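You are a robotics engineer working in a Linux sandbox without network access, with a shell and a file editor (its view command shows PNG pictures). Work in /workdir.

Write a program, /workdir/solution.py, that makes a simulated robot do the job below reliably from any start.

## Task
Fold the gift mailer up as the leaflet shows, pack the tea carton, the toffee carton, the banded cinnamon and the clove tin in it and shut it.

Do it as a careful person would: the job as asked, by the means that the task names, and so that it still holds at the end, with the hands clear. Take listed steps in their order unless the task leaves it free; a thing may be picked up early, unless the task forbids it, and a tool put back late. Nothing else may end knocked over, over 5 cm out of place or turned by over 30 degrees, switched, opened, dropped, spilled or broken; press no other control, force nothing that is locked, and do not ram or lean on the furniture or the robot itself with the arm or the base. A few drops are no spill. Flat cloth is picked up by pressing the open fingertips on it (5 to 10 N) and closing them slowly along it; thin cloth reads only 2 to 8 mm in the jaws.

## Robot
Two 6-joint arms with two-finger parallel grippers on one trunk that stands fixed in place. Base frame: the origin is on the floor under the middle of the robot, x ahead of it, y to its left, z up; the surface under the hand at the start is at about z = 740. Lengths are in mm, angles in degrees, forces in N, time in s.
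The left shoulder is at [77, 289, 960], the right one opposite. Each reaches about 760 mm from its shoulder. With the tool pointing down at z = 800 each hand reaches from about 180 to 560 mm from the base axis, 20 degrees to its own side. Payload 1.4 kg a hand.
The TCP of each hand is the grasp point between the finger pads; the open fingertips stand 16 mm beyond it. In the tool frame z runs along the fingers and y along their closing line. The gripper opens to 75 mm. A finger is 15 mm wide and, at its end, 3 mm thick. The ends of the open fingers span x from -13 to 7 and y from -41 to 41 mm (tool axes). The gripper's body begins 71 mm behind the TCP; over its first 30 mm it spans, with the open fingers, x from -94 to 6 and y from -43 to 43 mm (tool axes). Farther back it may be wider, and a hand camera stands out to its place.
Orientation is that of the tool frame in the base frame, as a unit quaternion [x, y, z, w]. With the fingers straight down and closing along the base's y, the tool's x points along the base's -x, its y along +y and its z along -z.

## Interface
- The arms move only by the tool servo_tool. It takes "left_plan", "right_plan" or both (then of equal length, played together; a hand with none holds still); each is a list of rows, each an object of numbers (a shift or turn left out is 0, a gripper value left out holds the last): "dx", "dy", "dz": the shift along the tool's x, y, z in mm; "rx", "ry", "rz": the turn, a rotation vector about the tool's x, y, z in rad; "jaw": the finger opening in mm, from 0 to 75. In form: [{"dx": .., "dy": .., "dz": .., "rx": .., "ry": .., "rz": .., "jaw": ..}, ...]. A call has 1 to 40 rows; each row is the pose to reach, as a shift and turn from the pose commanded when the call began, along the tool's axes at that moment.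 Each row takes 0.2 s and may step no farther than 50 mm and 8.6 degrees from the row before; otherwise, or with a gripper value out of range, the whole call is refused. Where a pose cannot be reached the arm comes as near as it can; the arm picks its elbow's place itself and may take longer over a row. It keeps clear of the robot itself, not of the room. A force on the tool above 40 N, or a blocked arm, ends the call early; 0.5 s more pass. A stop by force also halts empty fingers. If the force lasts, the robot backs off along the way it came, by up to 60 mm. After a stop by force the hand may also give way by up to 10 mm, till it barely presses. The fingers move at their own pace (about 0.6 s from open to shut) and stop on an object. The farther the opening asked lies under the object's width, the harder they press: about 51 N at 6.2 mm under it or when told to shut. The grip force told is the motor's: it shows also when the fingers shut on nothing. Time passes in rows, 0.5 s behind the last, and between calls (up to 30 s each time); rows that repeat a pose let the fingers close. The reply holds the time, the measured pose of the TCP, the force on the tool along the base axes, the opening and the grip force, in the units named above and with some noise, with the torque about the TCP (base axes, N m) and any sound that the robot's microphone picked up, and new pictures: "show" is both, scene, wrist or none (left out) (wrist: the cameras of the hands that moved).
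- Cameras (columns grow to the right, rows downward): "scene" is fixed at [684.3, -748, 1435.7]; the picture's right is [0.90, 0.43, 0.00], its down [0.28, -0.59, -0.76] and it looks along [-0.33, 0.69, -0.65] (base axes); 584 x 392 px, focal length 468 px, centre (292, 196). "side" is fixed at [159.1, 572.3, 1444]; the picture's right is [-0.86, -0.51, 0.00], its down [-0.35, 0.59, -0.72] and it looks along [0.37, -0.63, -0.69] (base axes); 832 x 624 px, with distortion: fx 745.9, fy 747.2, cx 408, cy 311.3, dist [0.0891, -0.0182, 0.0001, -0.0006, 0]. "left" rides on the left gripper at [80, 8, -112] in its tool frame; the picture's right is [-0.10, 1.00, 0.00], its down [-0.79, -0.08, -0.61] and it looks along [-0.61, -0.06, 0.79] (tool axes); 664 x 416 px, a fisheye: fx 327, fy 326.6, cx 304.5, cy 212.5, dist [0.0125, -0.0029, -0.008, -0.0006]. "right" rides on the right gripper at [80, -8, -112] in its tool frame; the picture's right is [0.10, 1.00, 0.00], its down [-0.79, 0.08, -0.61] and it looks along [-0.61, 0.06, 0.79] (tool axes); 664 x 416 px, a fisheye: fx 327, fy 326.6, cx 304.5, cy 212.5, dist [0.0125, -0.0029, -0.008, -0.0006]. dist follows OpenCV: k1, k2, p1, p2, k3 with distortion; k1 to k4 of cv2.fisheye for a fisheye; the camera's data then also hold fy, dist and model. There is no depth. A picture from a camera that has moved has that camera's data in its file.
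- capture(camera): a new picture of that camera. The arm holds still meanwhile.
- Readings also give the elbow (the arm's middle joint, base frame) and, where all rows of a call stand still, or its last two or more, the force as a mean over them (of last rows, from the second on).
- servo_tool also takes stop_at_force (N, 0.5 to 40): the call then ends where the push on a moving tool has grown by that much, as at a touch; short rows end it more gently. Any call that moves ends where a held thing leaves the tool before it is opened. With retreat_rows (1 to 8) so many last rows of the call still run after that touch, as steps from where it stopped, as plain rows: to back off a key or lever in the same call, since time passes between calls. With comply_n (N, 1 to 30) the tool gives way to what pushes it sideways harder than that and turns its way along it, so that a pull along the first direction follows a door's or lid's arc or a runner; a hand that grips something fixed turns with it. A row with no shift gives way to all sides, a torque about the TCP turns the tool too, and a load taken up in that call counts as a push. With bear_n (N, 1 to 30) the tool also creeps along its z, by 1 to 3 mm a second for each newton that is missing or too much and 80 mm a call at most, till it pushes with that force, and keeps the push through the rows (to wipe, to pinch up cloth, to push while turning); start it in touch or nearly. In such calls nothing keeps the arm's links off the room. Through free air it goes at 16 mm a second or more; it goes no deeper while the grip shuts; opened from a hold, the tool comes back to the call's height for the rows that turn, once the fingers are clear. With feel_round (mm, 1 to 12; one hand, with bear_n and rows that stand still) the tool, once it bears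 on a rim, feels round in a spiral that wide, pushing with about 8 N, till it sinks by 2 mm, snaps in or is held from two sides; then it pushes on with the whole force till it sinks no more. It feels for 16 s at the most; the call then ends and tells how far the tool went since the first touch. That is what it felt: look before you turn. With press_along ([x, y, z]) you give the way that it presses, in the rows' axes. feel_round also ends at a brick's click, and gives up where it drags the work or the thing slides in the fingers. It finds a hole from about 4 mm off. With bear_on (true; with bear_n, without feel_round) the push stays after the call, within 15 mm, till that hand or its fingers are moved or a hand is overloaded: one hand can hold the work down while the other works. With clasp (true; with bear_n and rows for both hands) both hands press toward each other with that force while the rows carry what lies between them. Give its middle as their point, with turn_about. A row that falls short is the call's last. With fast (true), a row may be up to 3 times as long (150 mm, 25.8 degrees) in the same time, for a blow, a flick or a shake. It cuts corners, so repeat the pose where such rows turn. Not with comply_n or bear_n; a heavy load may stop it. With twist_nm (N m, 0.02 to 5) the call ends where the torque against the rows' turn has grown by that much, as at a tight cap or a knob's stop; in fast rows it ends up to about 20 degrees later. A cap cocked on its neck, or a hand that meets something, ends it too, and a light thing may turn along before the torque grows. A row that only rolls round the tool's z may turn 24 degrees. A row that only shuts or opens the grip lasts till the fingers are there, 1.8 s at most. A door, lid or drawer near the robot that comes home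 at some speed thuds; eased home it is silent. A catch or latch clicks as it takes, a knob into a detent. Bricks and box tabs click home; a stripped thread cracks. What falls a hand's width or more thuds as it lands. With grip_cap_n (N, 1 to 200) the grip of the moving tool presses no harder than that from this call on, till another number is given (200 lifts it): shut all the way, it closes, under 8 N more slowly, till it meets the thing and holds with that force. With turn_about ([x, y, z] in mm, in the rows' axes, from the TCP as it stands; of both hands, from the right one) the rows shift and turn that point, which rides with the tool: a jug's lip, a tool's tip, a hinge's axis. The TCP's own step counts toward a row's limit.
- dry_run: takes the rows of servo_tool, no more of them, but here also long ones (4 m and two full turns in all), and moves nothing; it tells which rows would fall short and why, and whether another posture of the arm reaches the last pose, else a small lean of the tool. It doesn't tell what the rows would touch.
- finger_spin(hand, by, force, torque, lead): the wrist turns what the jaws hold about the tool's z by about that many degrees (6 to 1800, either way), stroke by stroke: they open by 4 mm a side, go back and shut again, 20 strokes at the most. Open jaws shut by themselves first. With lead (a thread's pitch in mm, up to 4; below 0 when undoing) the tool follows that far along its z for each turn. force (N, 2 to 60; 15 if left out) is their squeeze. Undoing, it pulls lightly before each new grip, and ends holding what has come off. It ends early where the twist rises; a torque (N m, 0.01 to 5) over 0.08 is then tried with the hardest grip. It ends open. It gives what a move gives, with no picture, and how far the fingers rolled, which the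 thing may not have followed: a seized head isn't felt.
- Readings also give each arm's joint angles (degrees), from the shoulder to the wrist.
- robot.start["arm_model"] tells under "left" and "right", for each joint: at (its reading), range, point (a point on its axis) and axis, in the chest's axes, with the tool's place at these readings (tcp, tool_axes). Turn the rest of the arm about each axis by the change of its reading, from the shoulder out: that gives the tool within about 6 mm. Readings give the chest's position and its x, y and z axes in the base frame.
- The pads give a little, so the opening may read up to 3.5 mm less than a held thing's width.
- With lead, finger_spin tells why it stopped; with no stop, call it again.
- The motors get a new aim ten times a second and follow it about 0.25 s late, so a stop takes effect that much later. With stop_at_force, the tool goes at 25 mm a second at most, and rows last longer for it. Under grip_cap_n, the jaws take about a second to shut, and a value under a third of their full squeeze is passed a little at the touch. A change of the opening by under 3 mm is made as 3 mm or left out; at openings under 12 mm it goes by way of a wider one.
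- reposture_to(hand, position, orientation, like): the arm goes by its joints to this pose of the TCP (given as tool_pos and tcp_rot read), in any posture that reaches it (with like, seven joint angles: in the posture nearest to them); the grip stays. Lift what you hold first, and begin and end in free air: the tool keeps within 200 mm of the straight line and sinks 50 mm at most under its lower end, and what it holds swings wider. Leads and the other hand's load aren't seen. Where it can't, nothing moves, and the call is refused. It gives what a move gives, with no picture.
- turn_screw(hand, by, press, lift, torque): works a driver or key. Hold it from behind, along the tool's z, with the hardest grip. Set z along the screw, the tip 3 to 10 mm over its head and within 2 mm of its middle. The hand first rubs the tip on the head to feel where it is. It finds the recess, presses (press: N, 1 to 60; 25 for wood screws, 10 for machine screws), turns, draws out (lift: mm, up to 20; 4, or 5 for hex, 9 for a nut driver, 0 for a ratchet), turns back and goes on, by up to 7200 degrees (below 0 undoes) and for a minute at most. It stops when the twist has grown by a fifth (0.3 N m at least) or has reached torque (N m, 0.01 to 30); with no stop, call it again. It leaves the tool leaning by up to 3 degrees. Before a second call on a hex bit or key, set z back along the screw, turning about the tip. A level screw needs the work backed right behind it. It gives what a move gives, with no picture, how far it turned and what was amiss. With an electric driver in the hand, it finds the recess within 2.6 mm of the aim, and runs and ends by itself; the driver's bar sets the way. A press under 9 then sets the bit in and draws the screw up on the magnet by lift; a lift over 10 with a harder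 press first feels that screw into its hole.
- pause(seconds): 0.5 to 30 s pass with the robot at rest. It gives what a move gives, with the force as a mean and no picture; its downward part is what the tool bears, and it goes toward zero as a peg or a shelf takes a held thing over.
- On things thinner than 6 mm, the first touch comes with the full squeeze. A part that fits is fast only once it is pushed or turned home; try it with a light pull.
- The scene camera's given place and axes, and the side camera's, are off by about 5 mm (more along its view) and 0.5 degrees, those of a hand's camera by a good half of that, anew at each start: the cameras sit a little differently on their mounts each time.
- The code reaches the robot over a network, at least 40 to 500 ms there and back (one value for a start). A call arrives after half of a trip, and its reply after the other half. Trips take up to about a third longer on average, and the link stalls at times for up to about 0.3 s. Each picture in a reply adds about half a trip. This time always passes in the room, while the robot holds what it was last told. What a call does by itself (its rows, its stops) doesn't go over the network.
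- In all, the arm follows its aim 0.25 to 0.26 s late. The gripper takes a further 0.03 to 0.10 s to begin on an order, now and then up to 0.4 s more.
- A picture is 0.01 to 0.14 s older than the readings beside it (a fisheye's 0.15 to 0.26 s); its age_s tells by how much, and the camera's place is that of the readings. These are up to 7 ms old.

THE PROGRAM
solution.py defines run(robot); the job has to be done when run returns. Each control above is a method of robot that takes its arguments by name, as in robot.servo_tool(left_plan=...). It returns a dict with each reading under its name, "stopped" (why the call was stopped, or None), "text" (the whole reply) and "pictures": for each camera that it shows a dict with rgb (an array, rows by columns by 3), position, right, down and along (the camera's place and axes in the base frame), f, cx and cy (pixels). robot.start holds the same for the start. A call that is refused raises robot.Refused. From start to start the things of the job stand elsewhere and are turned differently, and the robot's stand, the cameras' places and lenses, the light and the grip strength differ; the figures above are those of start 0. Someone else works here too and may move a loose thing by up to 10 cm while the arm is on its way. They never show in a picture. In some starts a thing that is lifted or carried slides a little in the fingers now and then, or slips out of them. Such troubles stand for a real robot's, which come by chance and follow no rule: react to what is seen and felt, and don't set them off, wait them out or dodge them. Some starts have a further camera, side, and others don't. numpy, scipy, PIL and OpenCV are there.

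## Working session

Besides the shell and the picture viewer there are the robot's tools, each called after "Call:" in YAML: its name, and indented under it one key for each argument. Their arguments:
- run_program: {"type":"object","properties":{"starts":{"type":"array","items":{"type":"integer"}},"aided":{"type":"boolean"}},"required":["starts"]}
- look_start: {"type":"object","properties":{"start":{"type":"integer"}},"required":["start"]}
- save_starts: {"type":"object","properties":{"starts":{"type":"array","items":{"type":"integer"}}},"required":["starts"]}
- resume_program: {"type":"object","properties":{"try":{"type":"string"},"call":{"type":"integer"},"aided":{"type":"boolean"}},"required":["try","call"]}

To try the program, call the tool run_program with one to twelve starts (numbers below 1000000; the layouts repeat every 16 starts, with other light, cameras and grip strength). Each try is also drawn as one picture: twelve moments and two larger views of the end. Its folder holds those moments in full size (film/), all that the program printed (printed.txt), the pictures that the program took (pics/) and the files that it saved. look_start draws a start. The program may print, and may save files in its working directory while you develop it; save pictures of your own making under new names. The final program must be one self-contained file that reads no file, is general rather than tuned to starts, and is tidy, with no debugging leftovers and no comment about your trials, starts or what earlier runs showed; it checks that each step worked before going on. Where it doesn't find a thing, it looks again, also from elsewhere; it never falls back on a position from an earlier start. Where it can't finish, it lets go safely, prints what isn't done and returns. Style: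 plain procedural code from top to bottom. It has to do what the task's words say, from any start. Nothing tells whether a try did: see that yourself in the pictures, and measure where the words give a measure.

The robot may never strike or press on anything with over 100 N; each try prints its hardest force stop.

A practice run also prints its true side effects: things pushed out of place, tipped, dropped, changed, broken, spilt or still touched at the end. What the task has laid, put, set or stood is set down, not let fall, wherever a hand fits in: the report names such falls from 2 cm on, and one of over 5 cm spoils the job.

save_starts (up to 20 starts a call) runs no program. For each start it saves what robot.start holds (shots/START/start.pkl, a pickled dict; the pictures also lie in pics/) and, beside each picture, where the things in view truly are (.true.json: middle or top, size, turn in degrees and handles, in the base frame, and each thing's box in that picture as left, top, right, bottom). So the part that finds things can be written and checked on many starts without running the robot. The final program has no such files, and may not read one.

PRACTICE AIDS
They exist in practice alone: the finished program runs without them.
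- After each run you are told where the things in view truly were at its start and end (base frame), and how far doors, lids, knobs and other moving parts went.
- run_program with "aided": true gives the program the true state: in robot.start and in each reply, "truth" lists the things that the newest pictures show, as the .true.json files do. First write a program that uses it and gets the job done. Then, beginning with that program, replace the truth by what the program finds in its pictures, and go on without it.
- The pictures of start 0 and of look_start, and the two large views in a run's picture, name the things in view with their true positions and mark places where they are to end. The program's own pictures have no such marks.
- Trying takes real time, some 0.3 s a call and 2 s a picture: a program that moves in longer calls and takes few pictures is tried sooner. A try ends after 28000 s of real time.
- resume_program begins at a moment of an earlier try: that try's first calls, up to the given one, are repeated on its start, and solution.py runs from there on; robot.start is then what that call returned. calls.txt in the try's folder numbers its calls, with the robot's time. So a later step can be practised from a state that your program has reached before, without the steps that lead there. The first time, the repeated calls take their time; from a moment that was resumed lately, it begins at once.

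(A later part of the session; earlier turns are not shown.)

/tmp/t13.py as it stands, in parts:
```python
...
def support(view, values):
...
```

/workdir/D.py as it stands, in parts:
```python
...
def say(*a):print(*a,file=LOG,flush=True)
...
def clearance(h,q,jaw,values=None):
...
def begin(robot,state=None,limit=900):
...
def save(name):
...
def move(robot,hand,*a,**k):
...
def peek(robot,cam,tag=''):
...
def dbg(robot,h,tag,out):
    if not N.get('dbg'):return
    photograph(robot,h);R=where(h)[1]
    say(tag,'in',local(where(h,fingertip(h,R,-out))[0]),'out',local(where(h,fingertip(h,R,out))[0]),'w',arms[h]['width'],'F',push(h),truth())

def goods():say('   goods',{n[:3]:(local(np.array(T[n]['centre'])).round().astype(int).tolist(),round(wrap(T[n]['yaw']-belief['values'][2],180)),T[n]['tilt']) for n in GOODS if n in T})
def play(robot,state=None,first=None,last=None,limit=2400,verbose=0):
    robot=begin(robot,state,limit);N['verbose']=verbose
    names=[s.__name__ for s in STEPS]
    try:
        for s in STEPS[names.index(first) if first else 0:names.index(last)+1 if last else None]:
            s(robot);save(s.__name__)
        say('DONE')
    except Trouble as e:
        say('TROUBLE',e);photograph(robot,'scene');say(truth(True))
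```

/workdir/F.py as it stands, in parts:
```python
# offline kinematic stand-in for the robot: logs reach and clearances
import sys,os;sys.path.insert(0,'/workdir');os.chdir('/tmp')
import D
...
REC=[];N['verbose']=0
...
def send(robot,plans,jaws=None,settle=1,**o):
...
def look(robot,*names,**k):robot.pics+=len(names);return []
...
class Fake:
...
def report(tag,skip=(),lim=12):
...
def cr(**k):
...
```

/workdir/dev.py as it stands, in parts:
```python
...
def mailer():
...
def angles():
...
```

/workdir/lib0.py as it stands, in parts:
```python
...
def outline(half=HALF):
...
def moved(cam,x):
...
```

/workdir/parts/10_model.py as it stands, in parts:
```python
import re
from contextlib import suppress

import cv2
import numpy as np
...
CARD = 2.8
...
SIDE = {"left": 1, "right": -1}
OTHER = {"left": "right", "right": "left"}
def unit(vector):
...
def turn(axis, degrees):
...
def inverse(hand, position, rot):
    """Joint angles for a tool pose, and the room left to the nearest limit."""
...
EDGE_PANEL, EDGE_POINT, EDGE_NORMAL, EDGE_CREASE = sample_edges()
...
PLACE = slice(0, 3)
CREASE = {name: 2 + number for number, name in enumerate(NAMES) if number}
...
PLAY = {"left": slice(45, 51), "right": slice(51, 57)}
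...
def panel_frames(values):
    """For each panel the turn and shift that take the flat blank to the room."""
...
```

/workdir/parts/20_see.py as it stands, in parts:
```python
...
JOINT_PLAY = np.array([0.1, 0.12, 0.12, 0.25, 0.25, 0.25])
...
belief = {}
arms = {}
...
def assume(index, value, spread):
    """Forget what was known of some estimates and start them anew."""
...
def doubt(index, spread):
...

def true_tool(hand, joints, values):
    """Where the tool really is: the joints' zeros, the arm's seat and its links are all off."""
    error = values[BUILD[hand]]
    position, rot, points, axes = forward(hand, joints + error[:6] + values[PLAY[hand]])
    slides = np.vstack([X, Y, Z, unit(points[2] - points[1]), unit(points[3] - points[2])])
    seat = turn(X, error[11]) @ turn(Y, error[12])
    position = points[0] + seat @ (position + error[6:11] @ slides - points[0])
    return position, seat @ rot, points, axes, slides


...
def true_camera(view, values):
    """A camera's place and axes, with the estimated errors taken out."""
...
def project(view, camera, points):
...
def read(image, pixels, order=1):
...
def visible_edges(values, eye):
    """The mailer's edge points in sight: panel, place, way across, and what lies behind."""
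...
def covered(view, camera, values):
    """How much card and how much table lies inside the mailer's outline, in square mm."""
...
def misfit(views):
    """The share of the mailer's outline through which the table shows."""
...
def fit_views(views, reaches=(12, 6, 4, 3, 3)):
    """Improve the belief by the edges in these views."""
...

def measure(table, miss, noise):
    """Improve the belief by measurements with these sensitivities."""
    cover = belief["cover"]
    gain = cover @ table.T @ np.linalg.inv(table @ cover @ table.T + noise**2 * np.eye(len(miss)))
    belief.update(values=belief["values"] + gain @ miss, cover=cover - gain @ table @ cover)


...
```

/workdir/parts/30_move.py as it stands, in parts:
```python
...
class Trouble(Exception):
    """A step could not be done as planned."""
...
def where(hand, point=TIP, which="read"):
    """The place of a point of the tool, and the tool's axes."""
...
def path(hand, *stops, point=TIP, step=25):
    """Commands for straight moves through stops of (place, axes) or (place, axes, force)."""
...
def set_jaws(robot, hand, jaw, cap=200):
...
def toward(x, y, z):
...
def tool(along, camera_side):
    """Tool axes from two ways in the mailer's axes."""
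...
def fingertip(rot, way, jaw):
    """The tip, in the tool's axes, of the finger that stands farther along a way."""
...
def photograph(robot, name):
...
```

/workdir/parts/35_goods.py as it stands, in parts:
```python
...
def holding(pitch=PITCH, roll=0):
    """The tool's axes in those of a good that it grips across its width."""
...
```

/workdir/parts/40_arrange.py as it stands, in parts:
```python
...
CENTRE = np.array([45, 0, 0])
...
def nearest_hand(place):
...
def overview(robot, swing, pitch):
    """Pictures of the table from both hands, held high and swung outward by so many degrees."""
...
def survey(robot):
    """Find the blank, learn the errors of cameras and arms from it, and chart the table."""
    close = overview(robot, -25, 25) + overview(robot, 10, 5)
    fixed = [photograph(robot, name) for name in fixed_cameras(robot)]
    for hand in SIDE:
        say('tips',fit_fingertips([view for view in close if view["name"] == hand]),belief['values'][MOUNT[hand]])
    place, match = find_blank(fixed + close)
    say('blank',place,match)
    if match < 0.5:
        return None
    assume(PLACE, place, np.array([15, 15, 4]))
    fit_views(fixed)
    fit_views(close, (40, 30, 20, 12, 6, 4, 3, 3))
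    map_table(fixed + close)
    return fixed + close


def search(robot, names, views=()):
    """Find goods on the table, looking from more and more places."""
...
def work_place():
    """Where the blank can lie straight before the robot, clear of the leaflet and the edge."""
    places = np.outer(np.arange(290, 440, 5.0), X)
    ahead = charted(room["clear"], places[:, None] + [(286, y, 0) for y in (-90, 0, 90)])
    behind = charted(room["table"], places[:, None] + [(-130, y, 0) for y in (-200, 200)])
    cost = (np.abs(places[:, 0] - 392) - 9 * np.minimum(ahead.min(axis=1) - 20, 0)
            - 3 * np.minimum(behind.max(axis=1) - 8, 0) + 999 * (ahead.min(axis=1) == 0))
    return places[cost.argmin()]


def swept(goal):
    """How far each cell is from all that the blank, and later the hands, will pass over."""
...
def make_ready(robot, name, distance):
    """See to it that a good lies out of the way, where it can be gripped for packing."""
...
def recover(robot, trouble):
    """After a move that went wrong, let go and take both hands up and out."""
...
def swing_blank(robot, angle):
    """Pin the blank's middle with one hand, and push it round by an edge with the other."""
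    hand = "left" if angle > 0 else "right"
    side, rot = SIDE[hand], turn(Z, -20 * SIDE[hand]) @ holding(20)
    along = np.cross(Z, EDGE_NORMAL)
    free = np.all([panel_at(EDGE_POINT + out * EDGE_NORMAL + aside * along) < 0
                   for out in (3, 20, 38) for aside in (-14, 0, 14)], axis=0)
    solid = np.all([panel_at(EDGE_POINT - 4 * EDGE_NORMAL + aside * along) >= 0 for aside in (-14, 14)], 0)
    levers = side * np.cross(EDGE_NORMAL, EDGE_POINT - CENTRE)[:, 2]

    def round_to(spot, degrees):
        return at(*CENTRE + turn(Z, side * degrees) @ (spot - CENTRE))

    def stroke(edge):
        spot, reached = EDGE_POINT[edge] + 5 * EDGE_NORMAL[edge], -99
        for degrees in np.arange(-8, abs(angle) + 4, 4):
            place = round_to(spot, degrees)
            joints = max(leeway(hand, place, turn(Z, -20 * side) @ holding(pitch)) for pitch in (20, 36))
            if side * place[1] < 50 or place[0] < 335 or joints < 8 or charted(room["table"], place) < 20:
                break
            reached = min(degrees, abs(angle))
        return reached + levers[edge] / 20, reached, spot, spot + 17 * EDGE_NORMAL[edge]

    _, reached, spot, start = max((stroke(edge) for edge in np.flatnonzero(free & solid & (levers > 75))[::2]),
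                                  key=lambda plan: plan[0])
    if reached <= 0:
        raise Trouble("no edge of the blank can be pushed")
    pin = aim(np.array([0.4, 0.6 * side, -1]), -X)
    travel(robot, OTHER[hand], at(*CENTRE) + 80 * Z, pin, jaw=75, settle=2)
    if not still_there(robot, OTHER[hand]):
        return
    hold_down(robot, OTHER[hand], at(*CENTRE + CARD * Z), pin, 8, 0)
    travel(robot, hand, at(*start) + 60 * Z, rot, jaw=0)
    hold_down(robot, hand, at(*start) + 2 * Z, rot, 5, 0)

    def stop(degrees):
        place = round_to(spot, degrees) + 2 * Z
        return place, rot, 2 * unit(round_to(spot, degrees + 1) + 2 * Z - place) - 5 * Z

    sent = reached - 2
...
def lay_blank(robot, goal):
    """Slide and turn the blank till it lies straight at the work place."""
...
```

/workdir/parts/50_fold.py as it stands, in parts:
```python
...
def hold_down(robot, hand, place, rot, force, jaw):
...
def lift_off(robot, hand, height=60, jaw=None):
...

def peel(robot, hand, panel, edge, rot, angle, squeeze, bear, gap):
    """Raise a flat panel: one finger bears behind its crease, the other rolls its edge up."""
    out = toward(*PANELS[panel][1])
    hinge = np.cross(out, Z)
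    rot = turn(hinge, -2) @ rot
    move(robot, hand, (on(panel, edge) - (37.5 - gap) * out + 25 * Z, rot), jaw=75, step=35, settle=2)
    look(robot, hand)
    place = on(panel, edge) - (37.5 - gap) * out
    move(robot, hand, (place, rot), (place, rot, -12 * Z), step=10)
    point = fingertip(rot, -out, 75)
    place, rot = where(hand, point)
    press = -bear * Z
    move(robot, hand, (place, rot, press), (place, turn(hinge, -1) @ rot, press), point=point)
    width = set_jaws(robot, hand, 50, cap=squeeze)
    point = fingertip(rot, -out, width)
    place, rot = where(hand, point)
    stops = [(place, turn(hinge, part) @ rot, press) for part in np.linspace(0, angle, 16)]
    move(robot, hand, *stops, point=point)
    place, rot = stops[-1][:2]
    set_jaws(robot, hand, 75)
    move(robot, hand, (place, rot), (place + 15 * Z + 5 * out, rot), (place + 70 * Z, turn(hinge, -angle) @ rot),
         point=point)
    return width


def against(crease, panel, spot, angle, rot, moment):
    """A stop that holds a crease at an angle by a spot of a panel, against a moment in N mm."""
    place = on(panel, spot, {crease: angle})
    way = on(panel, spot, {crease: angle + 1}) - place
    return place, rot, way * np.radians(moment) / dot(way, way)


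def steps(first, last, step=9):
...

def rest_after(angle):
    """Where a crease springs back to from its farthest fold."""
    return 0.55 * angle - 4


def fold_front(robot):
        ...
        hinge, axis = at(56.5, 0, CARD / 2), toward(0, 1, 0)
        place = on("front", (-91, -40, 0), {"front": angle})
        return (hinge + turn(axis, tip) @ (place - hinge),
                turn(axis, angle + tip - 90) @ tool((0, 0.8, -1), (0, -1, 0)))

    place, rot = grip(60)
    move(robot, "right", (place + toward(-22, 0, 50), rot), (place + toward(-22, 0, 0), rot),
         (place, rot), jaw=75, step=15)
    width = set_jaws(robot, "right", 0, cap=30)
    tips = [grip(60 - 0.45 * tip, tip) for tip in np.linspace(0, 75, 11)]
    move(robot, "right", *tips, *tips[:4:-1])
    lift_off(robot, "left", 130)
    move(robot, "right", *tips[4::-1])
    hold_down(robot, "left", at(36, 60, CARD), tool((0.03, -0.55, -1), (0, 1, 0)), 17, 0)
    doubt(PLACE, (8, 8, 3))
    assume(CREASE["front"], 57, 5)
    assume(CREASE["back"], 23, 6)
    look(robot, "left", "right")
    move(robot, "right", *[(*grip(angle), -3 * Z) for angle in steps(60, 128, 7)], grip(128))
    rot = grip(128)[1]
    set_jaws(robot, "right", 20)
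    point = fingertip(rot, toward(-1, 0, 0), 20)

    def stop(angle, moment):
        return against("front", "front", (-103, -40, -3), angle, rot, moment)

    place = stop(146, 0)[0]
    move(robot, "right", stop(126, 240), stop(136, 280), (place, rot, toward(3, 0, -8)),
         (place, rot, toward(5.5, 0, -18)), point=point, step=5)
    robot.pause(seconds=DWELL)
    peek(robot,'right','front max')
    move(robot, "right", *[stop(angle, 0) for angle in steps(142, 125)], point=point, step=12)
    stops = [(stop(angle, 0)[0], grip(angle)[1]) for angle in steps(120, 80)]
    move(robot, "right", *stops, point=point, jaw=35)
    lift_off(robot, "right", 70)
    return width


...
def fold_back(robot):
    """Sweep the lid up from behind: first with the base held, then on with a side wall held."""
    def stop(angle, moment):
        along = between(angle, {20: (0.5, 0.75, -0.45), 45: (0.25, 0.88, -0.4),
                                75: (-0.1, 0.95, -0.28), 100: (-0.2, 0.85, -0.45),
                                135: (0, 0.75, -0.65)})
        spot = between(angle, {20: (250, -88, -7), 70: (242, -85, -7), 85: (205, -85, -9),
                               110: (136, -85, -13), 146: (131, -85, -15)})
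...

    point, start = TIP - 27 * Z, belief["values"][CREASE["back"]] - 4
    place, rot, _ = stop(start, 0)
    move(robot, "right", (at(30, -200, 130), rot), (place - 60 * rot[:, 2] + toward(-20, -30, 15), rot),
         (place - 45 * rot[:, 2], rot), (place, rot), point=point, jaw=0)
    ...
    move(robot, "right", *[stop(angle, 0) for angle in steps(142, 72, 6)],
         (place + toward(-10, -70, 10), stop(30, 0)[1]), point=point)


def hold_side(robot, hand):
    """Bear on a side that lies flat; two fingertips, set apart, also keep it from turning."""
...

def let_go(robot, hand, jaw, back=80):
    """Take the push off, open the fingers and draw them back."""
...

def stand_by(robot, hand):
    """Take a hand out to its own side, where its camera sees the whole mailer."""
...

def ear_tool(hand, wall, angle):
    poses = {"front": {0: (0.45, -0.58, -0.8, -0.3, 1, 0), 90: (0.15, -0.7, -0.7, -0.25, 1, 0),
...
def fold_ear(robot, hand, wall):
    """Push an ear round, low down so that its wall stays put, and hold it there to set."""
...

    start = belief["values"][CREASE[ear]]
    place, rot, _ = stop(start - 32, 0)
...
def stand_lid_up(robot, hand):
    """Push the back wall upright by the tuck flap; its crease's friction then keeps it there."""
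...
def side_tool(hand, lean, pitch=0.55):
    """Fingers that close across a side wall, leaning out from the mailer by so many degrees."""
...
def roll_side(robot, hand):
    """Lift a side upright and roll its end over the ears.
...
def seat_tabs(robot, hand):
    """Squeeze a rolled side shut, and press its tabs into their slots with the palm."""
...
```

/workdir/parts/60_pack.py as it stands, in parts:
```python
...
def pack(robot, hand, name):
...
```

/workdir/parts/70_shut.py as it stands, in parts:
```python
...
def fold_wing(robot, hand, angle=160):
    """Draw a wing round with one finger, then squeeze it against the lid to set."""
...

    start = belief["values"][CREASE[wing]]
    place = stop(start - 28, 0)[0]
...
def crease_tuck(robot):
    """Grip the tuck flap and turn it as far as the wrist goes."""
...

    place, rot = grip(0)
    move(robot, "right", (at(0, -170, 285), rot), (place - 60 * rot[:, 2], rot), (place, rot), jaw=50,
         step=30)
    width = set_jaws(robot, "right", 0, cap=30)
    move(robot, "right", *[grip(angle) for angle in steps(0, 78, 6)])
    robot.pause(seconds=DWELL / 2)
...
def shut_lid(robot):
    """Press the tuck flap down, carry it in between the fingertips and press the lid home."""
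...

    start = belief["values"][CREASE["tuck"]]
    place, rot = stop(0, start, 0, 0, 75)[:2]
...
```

```bash
cd /workdir; python - <<'EOF'
p='/workdir/parts/20_see.py';s=open(p).read()
s=s.replace('''def measure(table, miss, noise):''','''def support(view, values):
    """How well a view bears out the mailer's edges and outline."""
    camera = true_camera(view, values)
    points, across = visible_edges(values, camera[0])[1:3]
    pixels = project(view, camera, points)
    way = project(view, camera, points + across) - pixels
    lines = pixels[:, None] + np.arange(-2.5, 3)[:, None] * unit(way)[:, None]
    contrast = (np.ptp(np.log(read(view["light"], lines) + 1), axis=1)
                + 2 * np.ptp(read(view["hue"][..., 0], lines), axis=1))
    shown = read(view["card"] | view["table"], lines, 0).mean(axis=1) > 0.5
    weight = shown * np.minimum(np.linalg.norm(way, axis=1), 1)
    return weight @ (np.minimum(contrast / 0.2, 1) - 0.45) + covered(view, camera, values) @ (1, -1) / 200


def find_crease(views, crease):
    """The angle of a crease, searched for over its whole range."""
    def score(angle):
        values = belief["values"].copy()
        values[CREASE[crease]] = angle
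        return sum(support(view, values) for view in views) + 4 * (abs(angle - folded(crease)) < 10)

    return max(folded(crease) % 5 + np.arange(-25, 115, 5), key=score)


def fit_mailer(views, creases):
    """Fit views in which some creases may be anywhere, and the mailer may have been moved."""
    before = deepcopy(belief)
    for spread in ((4, 4, 2), (40, 40, 12), (80, 80, 30)):
        found = {}
        for _ in range(3):
            belief.update(deepcopy(before))
            doubt(PLACE, spread)
            for crease, angle in found.items():
                assume(CREASE[crease], angle, 3)
            fit_views(views)
            changed = {crease: angle for crease in creases
                       if abs((angle := find_crease(views, crease)) - folded(crease)) > 11}
            if not changed:
                break
            say('   rescan',changed)
            found.update(changed)
        if misfit(views) < 0.025:
            return True
    belief.update(before)
    return False


def measure(table, miss, noise):''')
s=s.replace('''def true_tool(''','''def folded(crease):
    return belief["values"][CREASE[crease]]


def true_tool(''',1)
open(p,'w').write(s)

p='/workdir/parts/10_model.py';s=open(p).read()
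s=s.replace("from contextlib import suppress\n","from contextlib import suppress\nfrom copy import deepcopy\n")
open(p,'w').write(s)

p='/workdir/parts/40_arrange.py';s=open(p).read()
s=s.replace('''    levers = side * np.cross(EDGE_NORMAL, EDGE_POINT - CENTRE)[:, 2]
''','''    levers = side * np.cross(EDGE_NORMAL, EDGE_POINT - CENTRE)[:, 2]
    square = levers > np.maximum(75, 0.8 * np.linalg.norm(EDGE_POINT - CENTRE, axis=1))
    flat = np.einsum("kii->k", panel_frames(belief["values"])[0][:, 2:, 2:])[EDGE_PANEL] > 0.995
''').replace('''np.einsum("kii->k", panel_frames(belief["values"])[0][:, 2:, 2:])[EDGE_PANEL]''','''panel_frames(belief["values"])[0][EDGE_PANEL, 2, 2]''')
s=s.replace("np.flatnonzero(free & solid & (levers > 75))[::2]","np.flatnonzero(free & solid & square & flat)[::2]")
s=s.replace("pin, 8, 0)","pin, 6, 0)")
s=s.replace("np.arange(290, 440, 5.0)","np.arange(300, 440, 4.0)").replace("np.abs(places[:, 0] - 392) - 9 * np.minimum(ahead.min(axis=1) - 20, 0)","np.abs(places[:, 0] - 392) - 9 * np.minimum(ahead.min(axis=1) - np.interp(places[:, 0], (325, 350), (6, 20)), 0)")
open(p,'w').write(s)

p='/workdir/parts/50_fold.py';s=open(p).read()
s=s.replace('''def peel(robot, hand, panel, edge, rot, angle, squeeze, bear, gap):''','''def peel(robot, hand, panel, edge, rot, angle, squeeze, bear, gap=5, share=0.15):''')
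a=s.index("    point = fingertip(rot, -out, 75)\n");b=s.index("def against(")
s=s[:a]+'''    dbg(robot,hand,'12N',out)
    point = fingertip(rot, -out, 75 * (1 - 2 * share))
    place, rot = where(hand, point)
    press = -bear * Z
    move(robot, hand, (place, rot, press), (place, turn(hinge, -1) @ rot, press), point=point)
    dbg(robot,hand,'bear',out)
    width = set_jaws(robot, hand, 50, cap=squeeze)
    dbg(robot,hand,'shut',out)
    point = fingertip(rot, -out, width)
    place, rot = where(hand, point)
    stops = [(place, turn(hinge, part) @ rot, press) for part in np.linspace(0, angle, 16)]
    move(robot, hand, *stops, point=point)
    dbg(robot,hand,'rolled',out)
    say('peel',width,arms[hand]['width'])
    place, rot = stops[-1][:2]
    set_jaws(robot, hand, 75)
    move(robot, hand, (place, rot), (place + 15 * Z + 5 * out, rot),
         (place + 70 * Z, turn(hinge, -angle) @ rot), point=point)


'''+s[b:]
a=s.index("def rest_after");b=s.index("    rot = grip(128)[1]")
s=s[:a]+'''def pinch(robot, hand, cap):
    """Shut the fingers on card."""
    if not 1 < set_jaws(robot, hand, 0, cap) < 9:
        raise Trouble(f"the {hand} fingers missed the card")


def fold_front(robot):
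    """Grip the front wall, tip the base up by it to crease the back wall, then overfold it."""
    hold_down(robot, "left", at(83, 60, CARD), tool((-0.05, -0.4, -1), (0, 1, 0)), 14, 0)

    def grip(angle, tip=0):
        hinge, axis = at(56.5, 0, CARD / 2), toward(0, 1, 0)
        place = on("front", (-91, -40, 0), {"front": angle})
        return (hinge + turn(axis, tip) @ (place - hinge),
                turn(axis, angle + tip - 90) @ tool((0, 0.8, -1), (0, -1, 0)))

    def scoop(angle):
        place, _, force = against("front", "front", (-119.2, -40, -CARD / 2), angle, rot,
                                  np.interp(angle, (12, 45), (60, 250)))
        return place, rot, force + np.interp(angle, (25, 65), (3.5, 0)) * unit(at(-56.5, -40, 0) - place)

    rot, start = grip(82)[1], min(folded("front"), 60)
    pad, place = fingertip(rot, toward(-1, 0, 0), 72.6) - 8 * Z, scoop(start)[0]
    move(robot, "right", (place + toward(-12, -20, 75), rot), (place + toward(-12, 0, 0), rot),
         point=pad, jaw=75, step=18)
    peek(robot,'right','behind')
    move(robot, "right", (place, rot), *[scoop(angle) for angle in steps(start, 66, 5)], point=pad)
    peek(robot,'right','scooped')
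    move(robot, "right", grip(82), jaw=25, step=6, grip_cap_n=30)
    pinch(robot, "right", 30)
    peek(robot,'right','pinched')
    tips = [grip(82 - 0.74 * tip, tip) for tip in np.linspace(0, 75, 11)]
    move(robot, "right", *tips, *tips[:4:-1])
    lift_off(robot, "left", 130)
    move(robot, "right", *tips[4::-1])
    hold_down(robot, "left", at(36, 60, CARD), tool((0.03, -0.55, -1), (0, 1, 0)), 17, 0)
    doubt(PLACE, (8, 8, 3))
    assume(CREASE["front"], 79, 5)
    assume(CREASE["back"], 23, 6)
    look(robot, "left", "right")
    move(robot, "right", *[(*grip(angle), -3 * Z) for angle in steps(82, 128, 7)], grip(128))
'''+s[b:]
s=s.replace('''    lift_off(robot, "right", 70)
    return width
''','''    lift_off(robot, "right", 70)
    lift_off(robot, "left", 90)
''')
s=s.replace('''    point, start = TIP - 27 * Z, belief["values"][CREASE["back"]] - 4
''','''    hold_down(robot, "left", at(30, 60, CARD), tool((0.03, -0.55, -1), (0, 1, 0)), 17, 0)
    point, start = TIP - 27 * Z, min(folded("back") - 4, 65)
''')
s=s.replace('''stop(30, 0)[1]), point=point)
''','''stop(30, 0)[1]), point=point)
    lift_off(robot, "left")
''')
a=s.index("def hold_side");b=s.index("def let_go")
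s=s[:a]+'''def front_hold(hand):
    side = SIDE[hand]
    return at(-56.5, 48 * side, 44), tool((0, -side, -1), (0, side, 0))


def hold_front(robot, hand, bear=13):
    """Grip the front wall, set it upright and bear down on it."""
    side, (place, rot) = SIDE[hand], front_hold(hand)
    wall = on("front", (-101, 48 * side, 0))
    move(robot, hand, (wall + toward(0, 60 * side, 85), rot), jaw=45, step=35)
    move(robot, hand, (wall, rot), step=20, settle=2)
    pinch(robot, hand, 35)
    move(robot, hand, (place, rot), settle=2)
    move(robot, hand, (place, rot, -bear * Z))
    assume(CREASE["front"], 90, 2)
    glance(robot, OTHER[hand])


def glance(robot, hand):
    """Make sure from one hand that the mailer is still where it was."""
    before = at(0, 0, 0)
    doubt(PLACE, (4, 4, 2))
    if misfit(look(robot, hand)) > 0.05 or np.linalg.norm(at(0, 0, 0) - before) > 22:
        raise Trouble("the mailer has moved")


'''+s[b:]
a=s.index("def stand_by");b=s.index("def ear_tool")
s=s[:a]+'''def stand_by(robot, *hands):
    """Take hands out to their own sides, where their cameras see the whole mailer."""
    plans = {hand: path(hand, (at(-30, 205 * SIDE[hand], 215),
                               tool((0.15, -0.75 * SIDE[hand], -0.65), (-1, 0, 0))), step=35)
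             for hand in hands}
    send(robot, plans, dict.fromkeys(hands, 75), settle=3)


'''+s[b:]
s=s.replace('belief["values"][CREASE[ear]]','folded(ear)').replace('belief["values"][CREASE["back"]]','folded("back")')
open(p,'w').write(s)

p='/workdir/parts/70_shut.py';s=open(p).read()
s=s.replace('belief["values"][CREASE[wing]]','folded(wing)').replace('belief["values"][CREASE["tuck"]]','folded("tuck")')
s=s.replace('''    place, rot = grip(0)
''','''    start = folded("tuck")
    place, rot = grip(start)
''').replace('''    width = set_jaws(robot, "right", 0, cap=30)
''','''    pinch(robot, "right", 30)
''').replace("steps(0, 78, 6)","steps(start, 78, 6)").replace("    return width\n","")
s=s.replace("    for hand in SIDE:\n        stand_by(robot, hand)","")
open(p,'w').write(s)
EOF
cat > parts/80_steps.py <<'EOF'


# --------------------------------------------------------------- the steps
# Each step returns the creases that it has worked on, with the angles it expects of them.

def inspect(robot, expected):
    """Measure the mailer from both sides; failing that, from above."""
    for crease, angle in expected.items():
        assume(CREASE[crease], angle, 5)
    stand_by(robot, "left", "right")
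    for hand in SIDE:
        assume(PLAY[hand], 0, JOINT_PLAY)
    views = [photograph(robot, name) for name in ("left", "right", "scene")]
    if not (fit_mailer(views, expected) or fit_mailer(views + overview(robot, -25, 25), expected)):
        raise Trouble("the mailer is not seen as it should be")
    return views


def set_straight(robot):
    """Bring the mailer back to the work place if it has strayed."""
    goal = room["goal"] if folded("back") < 60 else 395 * X
    off = np.r_[(at(0, 0, 0) - goal)[:2], belief["values"][2]]
    if np.abs(off / (17, 28, 7)).max() < 1 and at(0, 0, 0)[0] > 312:
        return
    if folded("front") < 50:
        lay_blank(robot, goal)
    else:
        hand = nearest_hand(at(0, 0, 0))
        hold_front(robot, hand, 0)
        assume(PLACE, goal, np.array([6, 6, 3]))
        move(robot, hand, front_hold(hand), step=8, settle=3)
        let_go(robot, hand, 45)
    inspect(robot, {})


def attempt(robot, work, expected, done):
    """Do a piece of work till the pictures show that it is done."""
    for _ in range(3):
        try:
            set_straight(robot)
            work()
        except Trouble as trouble:
            recover(robot, trouble)
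        inspect(robot, expected)
        if done():
            return
        say('NOT DONE',expected)
    raise Trouble("could not fold: " + ", ".join(expected))


def at_least(**angles):
    return lambda: all(folded(crease.replace("_", " ")) >= angle for crease, angle in angles.items())


def raise_edges(robot):
    inspect(robot, {})
    for hand, side in SIDE.items():
        crease = f"{hand} inner"
        attempt(robot, lambda: peel(robot, hand, crease, (0, 233.7 * side, 0), side_tool(hand, 0, 0.08), 52, 7, 16),
                {crease: 21}, lambda: folded(crease) > 12)


def raise_front_edge(robot):
    attempt(robot, lambda: peel(robot, "right", "front", (-119.2, -45, 0), tool((0, 0.45, -1), (0, -1, 0)), 46, 11, 17),
            {"front": 16}, lambda: folded("front") > 10)


def raise_front(robot):
    for hand in SIDE:
        doubt(CREASE[f"{hand} front ear"], 1)

    def work():
        fold_front(robot)
        for hand in SIDE:
            assume(CREASE[f"{hand} front ear"], -15, 4)

    attempt(robot, work, {"front": 87, "back": 22}, lambda: folded("front") > 76 and folded("back") > 14)


def raise_back(robot):
    def work():
        fold_back(robot)
        assume(CREASE["left inner"], 14, 5)
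        for hand in SIDE:
            assume(CREASE[f"{hand} back ear"], -16, 4)

    attempt(robot, work, {"back": 88}, lambda: folded("back") > 76)


def turn_ears_in(robot):
    for hand in SIDE:
        ears = {f"{hand} {wall} ear": wall for wall in ("back", "front")}

        def work():
            hold_front(robot, OTHER[hand])
            for ear, wall in ears.items():
                if folded(ear) < 76:
                    fold_ear(robot, hand, wall)
            stand_by(robot, hand)
            let_go(robot, OTHER[hand], 45)
            doubt([CREASE["front"], CREASE["back"]], 7)

        attempt(robot, work, dict.fromkeys(ears, 90), lambda: min(map(folded, ears)) >= 76)


def roll_sides(robot):
    for hand in ("right", "left"):
        def work():
            hold_front(robot, OTHER[hand])
            if folded("back") < 85:
                stand_lid_up(robot, hand)
                stand_by(robot, hand)
                assume(CREASE["back"], 87, 5)
                glance(robot, hand)
            roll_side(robot, hand)
            say('seat',seat_tabs(robot, hand))
            let_go(robot, hand, 25, 55)
            stand_by(robot, hand)
            let_go(robot, OTHER[hand], 45)

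        work()
        if "click" not in sounds:
            raise Trouble(f"the {hand} tabs did not click")
        for crease in ("outer", "top", "inner", "front ear", "back ear"):
            assume(CREASE[f"{hand} {crease}"], 90, 0.5)
        assume(CREASE["front"], 90, 1)
        assume(CREASE["back"], 89, 1.5)
        inspect(robot, {})
        save(hand + 'side')


def pack_goods(robot):
    set_straight(robot)
    for name in PACKING:
        hand = nearest_hand(room[name])
        if not pack(robot, hand, name):
            raise Trouble(f"the {name} was not packed")
        inspect(robot, {})
        goods()


def turn_flaps_in(robot):
    for hand in SIDE:
        def work():
            hold_front(robot, OTHER[hand])
            fold_wing(robot, hand)
            stand_by(robot, hand)
            let_go(robot, OTHER[hand], 45)
            doubt([CREASE["back"], CREASE["lid"]], 3)

        attempt(robot, work, {f"{hand} wing": 92}, lambda: folded(f"{hand} wing") > 82)

    def work():
        hold_front(robot, "left")
        crease_tuck(robot)
        stand_by(robot, "right")
        let_go(robot, "left", 45)
        doubt([CREASE["back"], CREASE["lid"]], 3)

    attempt(robot, work, {"tuck": 41}, lambda: folded("tuck") > 30)


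def shut(robot):
    shut_lid(robot)
    assume(CREASE["tuck"], 90, 1)
    inspect(robot, {"lid": 90})


def clear_table(robot):
    views = survey(robot)
    search(robot, list(GOODS), views)
    room["goal"] = work_place()
    say('goal',room['goal'])
    distance = swept(room["goal"])
    for name in sorted(GOODS, key=lambda name: room[name][0]):
        make_ready(robot, name, distance)


def straighten(robot):
    lay_blank(robot, room["goal"])


STEPS = [clear_table, straighten, raise_edges, raise_front_edge, raise_front, raise_back,
         turn_ears_in, roll_sides, pack_goods, turn_flaps_in, shut]
EOF
cat > /tmp/t12.py <<'EOF'
import sys;sys.path.insert(0,'/workdir')
from F import *
D.say=lambda *a:0;D.glance=lambda *a:0
def pl(tag):
  for h in SIDE:
    R=[x for x in REC if x[0]==h]
    if R:print(tag,h,' '.join(f"{x[3][-1][0]:.0f}{x[3][-1][1][0]}" for x in R if x[3][-1][0]<48), 'room',round(min(x[1] for x in R)),'apart',round(min(x[4] for x in R)))
  REC.clear()
for x in(316,392):
  r=Fake(x,0,0);stand_by(r,'left','right');REC.clear()
  peel(r,'right','right inner',(0,-233.7,0),side_tool('right',0,.08),52,7,16);stand_by(r,'right');pl('strip')
  peel(r,'right','front',(-119.2,-45,0),tool((0,.45,-1),(0,-1,0)),44,10,17);stand_by(r,'right');pl('front')
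  cr(front=16);fold_front(r);pl('fold');cr(front=88);stand_by(r,'left','right');report('sb')
  fold_back(r);pl('back');cr(back=88);stand_by(r,'left','right');report('sb')
  for h in SIDE:
    hold_front(r,OTHER[h]);report('hold')
    if x>350:
      for w in('back','front'):fold_ear(r,h,w);pl('ear')
    stand_by(r,h);let_go(r,OTHER[h],45);stand_by(r,OTHER[h]);pl('go')
EOF
python /tmp/t12.py
```

```text
strip right  room 18 apart 183
front right 45f 46f 45f 36f 33f 35f 40f 37b 35b 33b 31b 29b 26b 26b 25b 20b 20b 20b 20b 20b 20b 23b 30b 37b 44b 46f 41f 35f 39f 42f 47f room 29 apart 174
fold left  room 31 apart 41
fold right 48f 41f 35f 30f 22f 20f 18f 17f 16f 18f 33f 41f 46f 46f 46f 46f 46f 46f 46f 46f 44f 41f room 20 apart 36
sb l n=20 room 29(J4) apart 60
sb r n=20 room 29(J4) apart 60
back left  room 32 apart 146
back right 47c 44c room 15 apart 102
sb l n=18 room 29(J4) apart 309
sb r n=18 room 29(J4) apart 309
hold r n=36 room 26(J3) apart 233 | front finger -1@24
go left  room 29 apart 234
go right  room 26 apart 233
hold l n=36 room 26(J3) apart 233 | front finger -1@35
go left  room 26 apart 234
go right  room 29 apart 234
strip right  room 12 apart 187
front right  room 16 apart 181
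fold left  room 22 apart 40
fold right  room 19 apart 36
sb l n=20 room 31(J4) apart 60
sb r n=20 room 31(J4) apart 60
back left  room 32 apart 144
back right  room 15 apart 102
sb l n=18 room 31(J4) apart 309
sb r n=18 room 31(J4) apart 309
hold r n=36 room 32(J4) apart 233 | front finger -1@24
ear left  room 13 apart 121
ear left  room 12 apart 92
go left  room 31 apart 198
go right  room 31 apart 233
hold l n=36 room 32(J4) apart 233 | front finger -1@34
ear right  room 13 apart 121
ear right  room 12 apart 92
go left  room 31 apart 234
go right  room 31 apart 198
```

```bash
cd /workdir; cat > solution.py <<'EOF'
import sys; sys.path.insert(0,'/workdir')
from D import *
import D
S=int(os.getcwd().split('start')[-1])
def run(robot):
    if S==0:
        N['dbg']=1;play(robot,'074_start0/raise_edges','raise_front_edge','turn_ears_in',limit=900,dbg=1)
    else:
        robot=begin(robot,limit=200);h='right'
        for name,rot,z in(('peel',tool((0,.45,-1),(0,-1,0)),-20),('peel',tool((0,.45,-1),(0,-1,0)),10),('peel',tool((0,.45,-1),(0,-1,0)),50),('scoop',turn(Y,-12)@tool((0,.8,-1),(0,-1,0)),10),('scoop',turn(Y,-12)@tool((0,.8,-1),(0,-1,0)),50),('cam',holding(10),0),('cam',holding(36),10)):
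          for jaw in(75,0):
            rows=[]
            for x in np.r_[420,np.arange(360,160,-6)]:
                q=inverse(h,np.array([x,-45,TABLE+z])-rot@TIP,rot)[0];rows.append((x,q))
            r=robot.dry_run(right_plan=[dict(zip(("dx","dy","dz","rx","ry","rz"),gap(h,arms[h]['sent'],q).tolist()),jaw=float(jaw)) for x,q in rows])
            m=re.search(r'row (\d+):[^;]*body; short by ([\d.]+)',r['text'])
            if m:x,q=rows[int(m[1])-1];say(name,z,jaw,'x',x,'short',m[2],clearance(h,q,75)[-1],clearance(h,q,jaw)[-1])
            else:say(name,r['text'][:300])
EOF
python - <<'EOF'
p='/workdir/D.py';s=open(p).read()
s=s.replace("limit=2400,verbose=0):\n    robot=begin(robot,state,limit);N['verbose']=verbose","limit=3000,verbose=0,dbg=0):\n    robot=begin(robot,state,limit);N['verbose']=verbose;N['dbg']=dbg")
s=s.replace("fingertip(h,R,-out)","fingertip(R,-out,arms[h]['width'])").replace("fingertip(h,R,out)","fingertip(R,out,arms[h]['width'])")
open(p,'w').write(s)
EOF
```

```text
(no output)
```

Call:
run_program:
  starts: [9]

```text
start 9: the program ran to its end; ended at 3 s after 14 calls; force stops 0; side effects: none; picture: runs/075_start9/film.png
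truly, at the start (base frame, mm): gift mailer middle [247.0, -82.0, 741.0], turned -94.0 degrees; tea carton middle [313.0, 345.0, 750.0], turned 81.0 degrees; gift mailer inside top [251.0, -82.0, 743.0], turned -94.0 degrees; toffee carton middle [308.0, 219.0, 749.0], turned 25.0 degrees; banded cinnamon middle [482.0, -303.0, 749.0], turned -121.0 degrees; clove tin middle [382.0, -392.0, 749.0], turned -144.0 degrees; gift mailer right back ear middle [324.0, -213.0, 741.0], turned to 0.0 degrees (shut 90.0, open 0.0); gift mailer right outer wall middle [237.0, -216.0, 741.0], turned to -0.0 degrees (shut 90.0, open 0.0); gift mailer left outer wall middle [257.0, 53.0, 741.0], turned to -0.0 degrees (shut 90.0, open 0.0); gift mailer left wall top middle [259.0, 88.0, 741.0], turned to 0.0 degrees (shut 90.0, open 0.0); gift mailer back wall middle [335.0, -88.0, 741.0], turned to -0.0 degrees (shut 90.0, open 0.0); gift mailer right wall top middle [234.0, -251.0, 741.0], turned to 0.0 degrees (shut 90.0, open 0.0); gift mailer left inner wall middle [262.0, 122.0, 741.0], turned to 0.0 degrees (shut 90.0, open 0.0); gift mailer left back ear middle [342.0, 36.0, 741.0], turned to 0.0 degrees (shut 90.0, open 0.0); gift mailer right lid wing middle [412.0, -210.0, 741.0], turned to 0.0 degrees (shut 90.0, open 0.0); gift mailer right inner wall middle [231.0, -285.0, 741.0], turned to 0.0 degrees (shut 90.0, open 0.0)
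truly, at the end (base frame, mm): gift mailer middle [247.0, -82.0, 741.0], turned -94.0 degrees; tea carton middle [313.0, 345.0, 750.0], turned 81.0 degrees; gift mailer inside top [251.0, -82.0, 743.0], turned -94.0 degrees; toffee carton middle [308.0, 219.0, 749.0], turned 25.0 degrees; banded cinnamon middle [482.0, -303.0, 749.0], turned -121.0 degrees; clove tin middle [382.0, -392.0, 749.0], turned -144.0 degrees; gift mailer right back ear middle [324.0, -213.0, 741.0], turned to 0.0 degrees (shut 90.0, open 0.0); gift mailer right outer wall middle [237.0, -216.0, 741.0], turned to -0.0 degrees (shut 90.0, open 0.0); gift mailer left outer wall middle [257.0, 53.0, 741.0], turned to -0.0 degrees (shut 90.0, open 0.0); gift mailer left wall top middle [259.0, 88.0, 741.0], turned to 0.0 degrees (shut 90.0, open 0.0); gift mailer back wall middle [335.0, -88.0, 741.0], turned to -0.0 degrees (shut 90.0, open 0.0); gift mailer right wall top middle [234.0, -251.0, 741.0], turned to 0.0 degrees (shut 90.0, open 0.0); gift mailer left inner wall middle [262.0, 122.0, 741.0], turned to 0.0 degrees (shut 90.0, open 0.0); gift mailer left back ear middle [342.0, 36.0, 741.0], turned to 0.0 degrees (shut 90.0, open 0.0); gift mailer right lid wing middle [412.0, -210.0, 741.0], turned to 0.0 degrees (shut 90.0, open 0.0); gift mailer right inner wall middle [231.0, -285.0, 741.0], turned to 0.0 degrees (shut 90.0, open 0.0)
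truly, parts that move: gift mailer right back ear turns from 90 (shut) to 0 (open) degrees: 0 at the start, 0 to 0 on the way, 0 at the end; gift mailer right outer wall turns from 90 (shut) to 0 (open) degrees: -0 at the start, -0 to -0 on the way, -0 at the end; gift mailer left outer wall turns from 90 (shut) to 0 (open) degrees: -0 at the start, -0 to -0 on the way, -0 at the end; gift mailer left wall top turns from 90 (shut) to 0 (open) degrees: 0 at the start, 0 to 0 on the way, 0 at the end; gift mailer back wall turns from 90 (shut) to 0 (open) degrees: -0 at the start, -0 to -0 on the way, -0 at the end; gift mailer right wall top turns from 90 (shut) to 0 (open) degrees: 0 at the start, 0 to 0 on the way, 0 at the end; gift mailer left inner wall turns from 90 (shut) to 0 (open) degrees: 0 at the start, 0 to 0 on the way, 0 at the end; gift mailer left back ear turns from 90 (shut) to 0 (open) degrees: 0 at the start, 0 to 0 on the way, 0 at the end
```

Call:
resume_program:
  try: "074_start0"
  call: 107
  aided: true

```text
start 0: the program ran to its end; ended at 357 s after 49 calls; force stops 0; side effects: none; picture: runs/076_start0/film.png
truly, at the start (base frame, mm): gift mailer middle [407.0, -79.0, 741.0], turned -86.0 degrees; tea carton middle [349.0, 224.0, 750.0], turned -67.0 degrees; gift mailer inside top [411.0, -79.0, 743.0], turned -86.0 degrees; toffee carton middle [481.0, 204.0, 749.0], turned -55.0 degrees; banded cinnamon middle [443.0, -408.0, 749.0], turned 21.0 degrees; clove tin middle [331.0, -341.0, 749.0], turned -28.0 degrees; gift mailer left front ear middle [312.0, 40.0, 741.0], turned to -0.0 degrees (shut 90.0, open 0.0); gift mailer left wall top middle [396.0, 90.0, 741.0], turned to 0.0 degrees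 (shut 90.0, open 0.0); gift mailer left inner wall middle [394.0, 124.0, 741.0], turned to 0.0 degrees (shut 90.0, open 0.0); gift mailer left outer wall middle [398.0, 55.0, 741.0], turned to -0.0 degrees (shut 90.0, open 0.0); gift mailer right front ear middle [329.0, -210.0, 741.0], turned to -0.0 degrees (shut 90.0, open 0.0); gift mailer left back ear middle [485.0, 51.0, 741.0], turned to 0.0 degrees (shut 90.0, open 0.0); gift mailer right outer wall middle [416.0, -214.0, 741.0], turned to -0.0 degrees (shut 90.0, open 0.0); gift mailer right wall top middle [418.0, -249.0, 741.0], turned to 0.0 degrees (shut 90.0, open 0.0); gift mailer right inner wall middle [420.0, -283.0, 741.0], turned to 0.0 degrees (shut 90.0, open 0.0); gift mailer front wall middle [319.0, -85.0, 741.0], turned to 0.0 degrees (shut 90.0, open 0.0)
truly, at the end (base frame, mm): gift mailer middle [374.0, -20.0, 742.0], turned -90.0 degrees; tea carton middle [356.0, 388.0, 750.0], turned 0.0 degrees; gift mailer inside top [378.0, -20.0, 743.0], turned -90.0 degrees; toffee carton middle [474.0, 386.0, 749.0], turned 1.0 degrees; banded cinnamon middle [443.0, -408.0, 749.0], turned 21.0 degrees; clove tin middle [352.0, -484.0, 749.0], turned 51.0 degrees; gift mailer right inner wall middle [375.0, -221.0, 753.0], turned to 22.4 degrees (shut 90.0, open 0.0); gift mailer left inner wall middle [372.0, 182.0, 753.0], turned to 21.5 degrees (shut 90.0, open 0.0); gift mailer right wall top middle [375.0, -189.0, 742.0], turned to -0.7 degrees (shut 90.0, open 0.0); gift mailer left wall top middle [372.0, 150.0, 742.0], turned to 0.7 degrees (shut 90.0, open 0.0); gift mailer right outer wall middle [375.0, -155.0, 742.0], turned to 0.1 degrees (shut 90.0, open 0.0); gift mailer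 left outer wall middle [372.0, 115.0, 742.0], turned to 0.0 degrees (shut 90.0, open 0.0); gift mailer right front ear middle [288.0, -145.0, 742.0], turned to 0.1 degrees (shut 90.0, open 0.0); gift mailer left front ear middle [286.0, 105.0, 742.0], turned to 0.0 degrees (shut 90.0, open 0.0); gift mailer right back ear middle [461.0, -144.0, 742.0], turned to 0.3 degrees (shut 90.0, open 0.0); gift mailer left back ear middle [459.0, 106.0, 742.0], turned to 0.2 degrees (shut 90.0, open 0.0)
truly, parts that move: gift mailer left front ear turns from 90 (shut) to 0 (open) degrees: -0 at the start, -0 to -0 on the way, 0 at the end; gift mailer left wall top turns from 90 (shut) to 0 (open) degrees: 0 at the start, -0.4 to 1 on the way, 0.7 at the end; gift mailer left inner wall turns from 90 (shut) to 0 (open) degrees: 0 at the start, 0 to 52.5 on the way, 21.5 at the end; gift mailer left outer wall turns from 90 (shut) to 0 (open) degrees: -0 at the start, -0.1 to 0.1 on the way, 0 at the end; gift mailer right front ear turns from 90 (shut) to 0 (open) degrees: -0 at the start, -0 to 0.1 on the way, 0.1 at the end; gift mailer left back ear turns from 90 (shut) to 0 (open) degrees: 0 at the start, 0 to 0.3 on the way, 0.2 at the end; gift mailer right outer wall turns from 90 (shut) to 0 (open) degrees: -0 at the start, -0.1 to 0.5 on the way, 0.1 at the end; gift mailer right wall top turns from 90 (shut) to 0 (open) degrees: 0 at the start, -1.2 to 0.7 on the way, -0.7 at the end
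```

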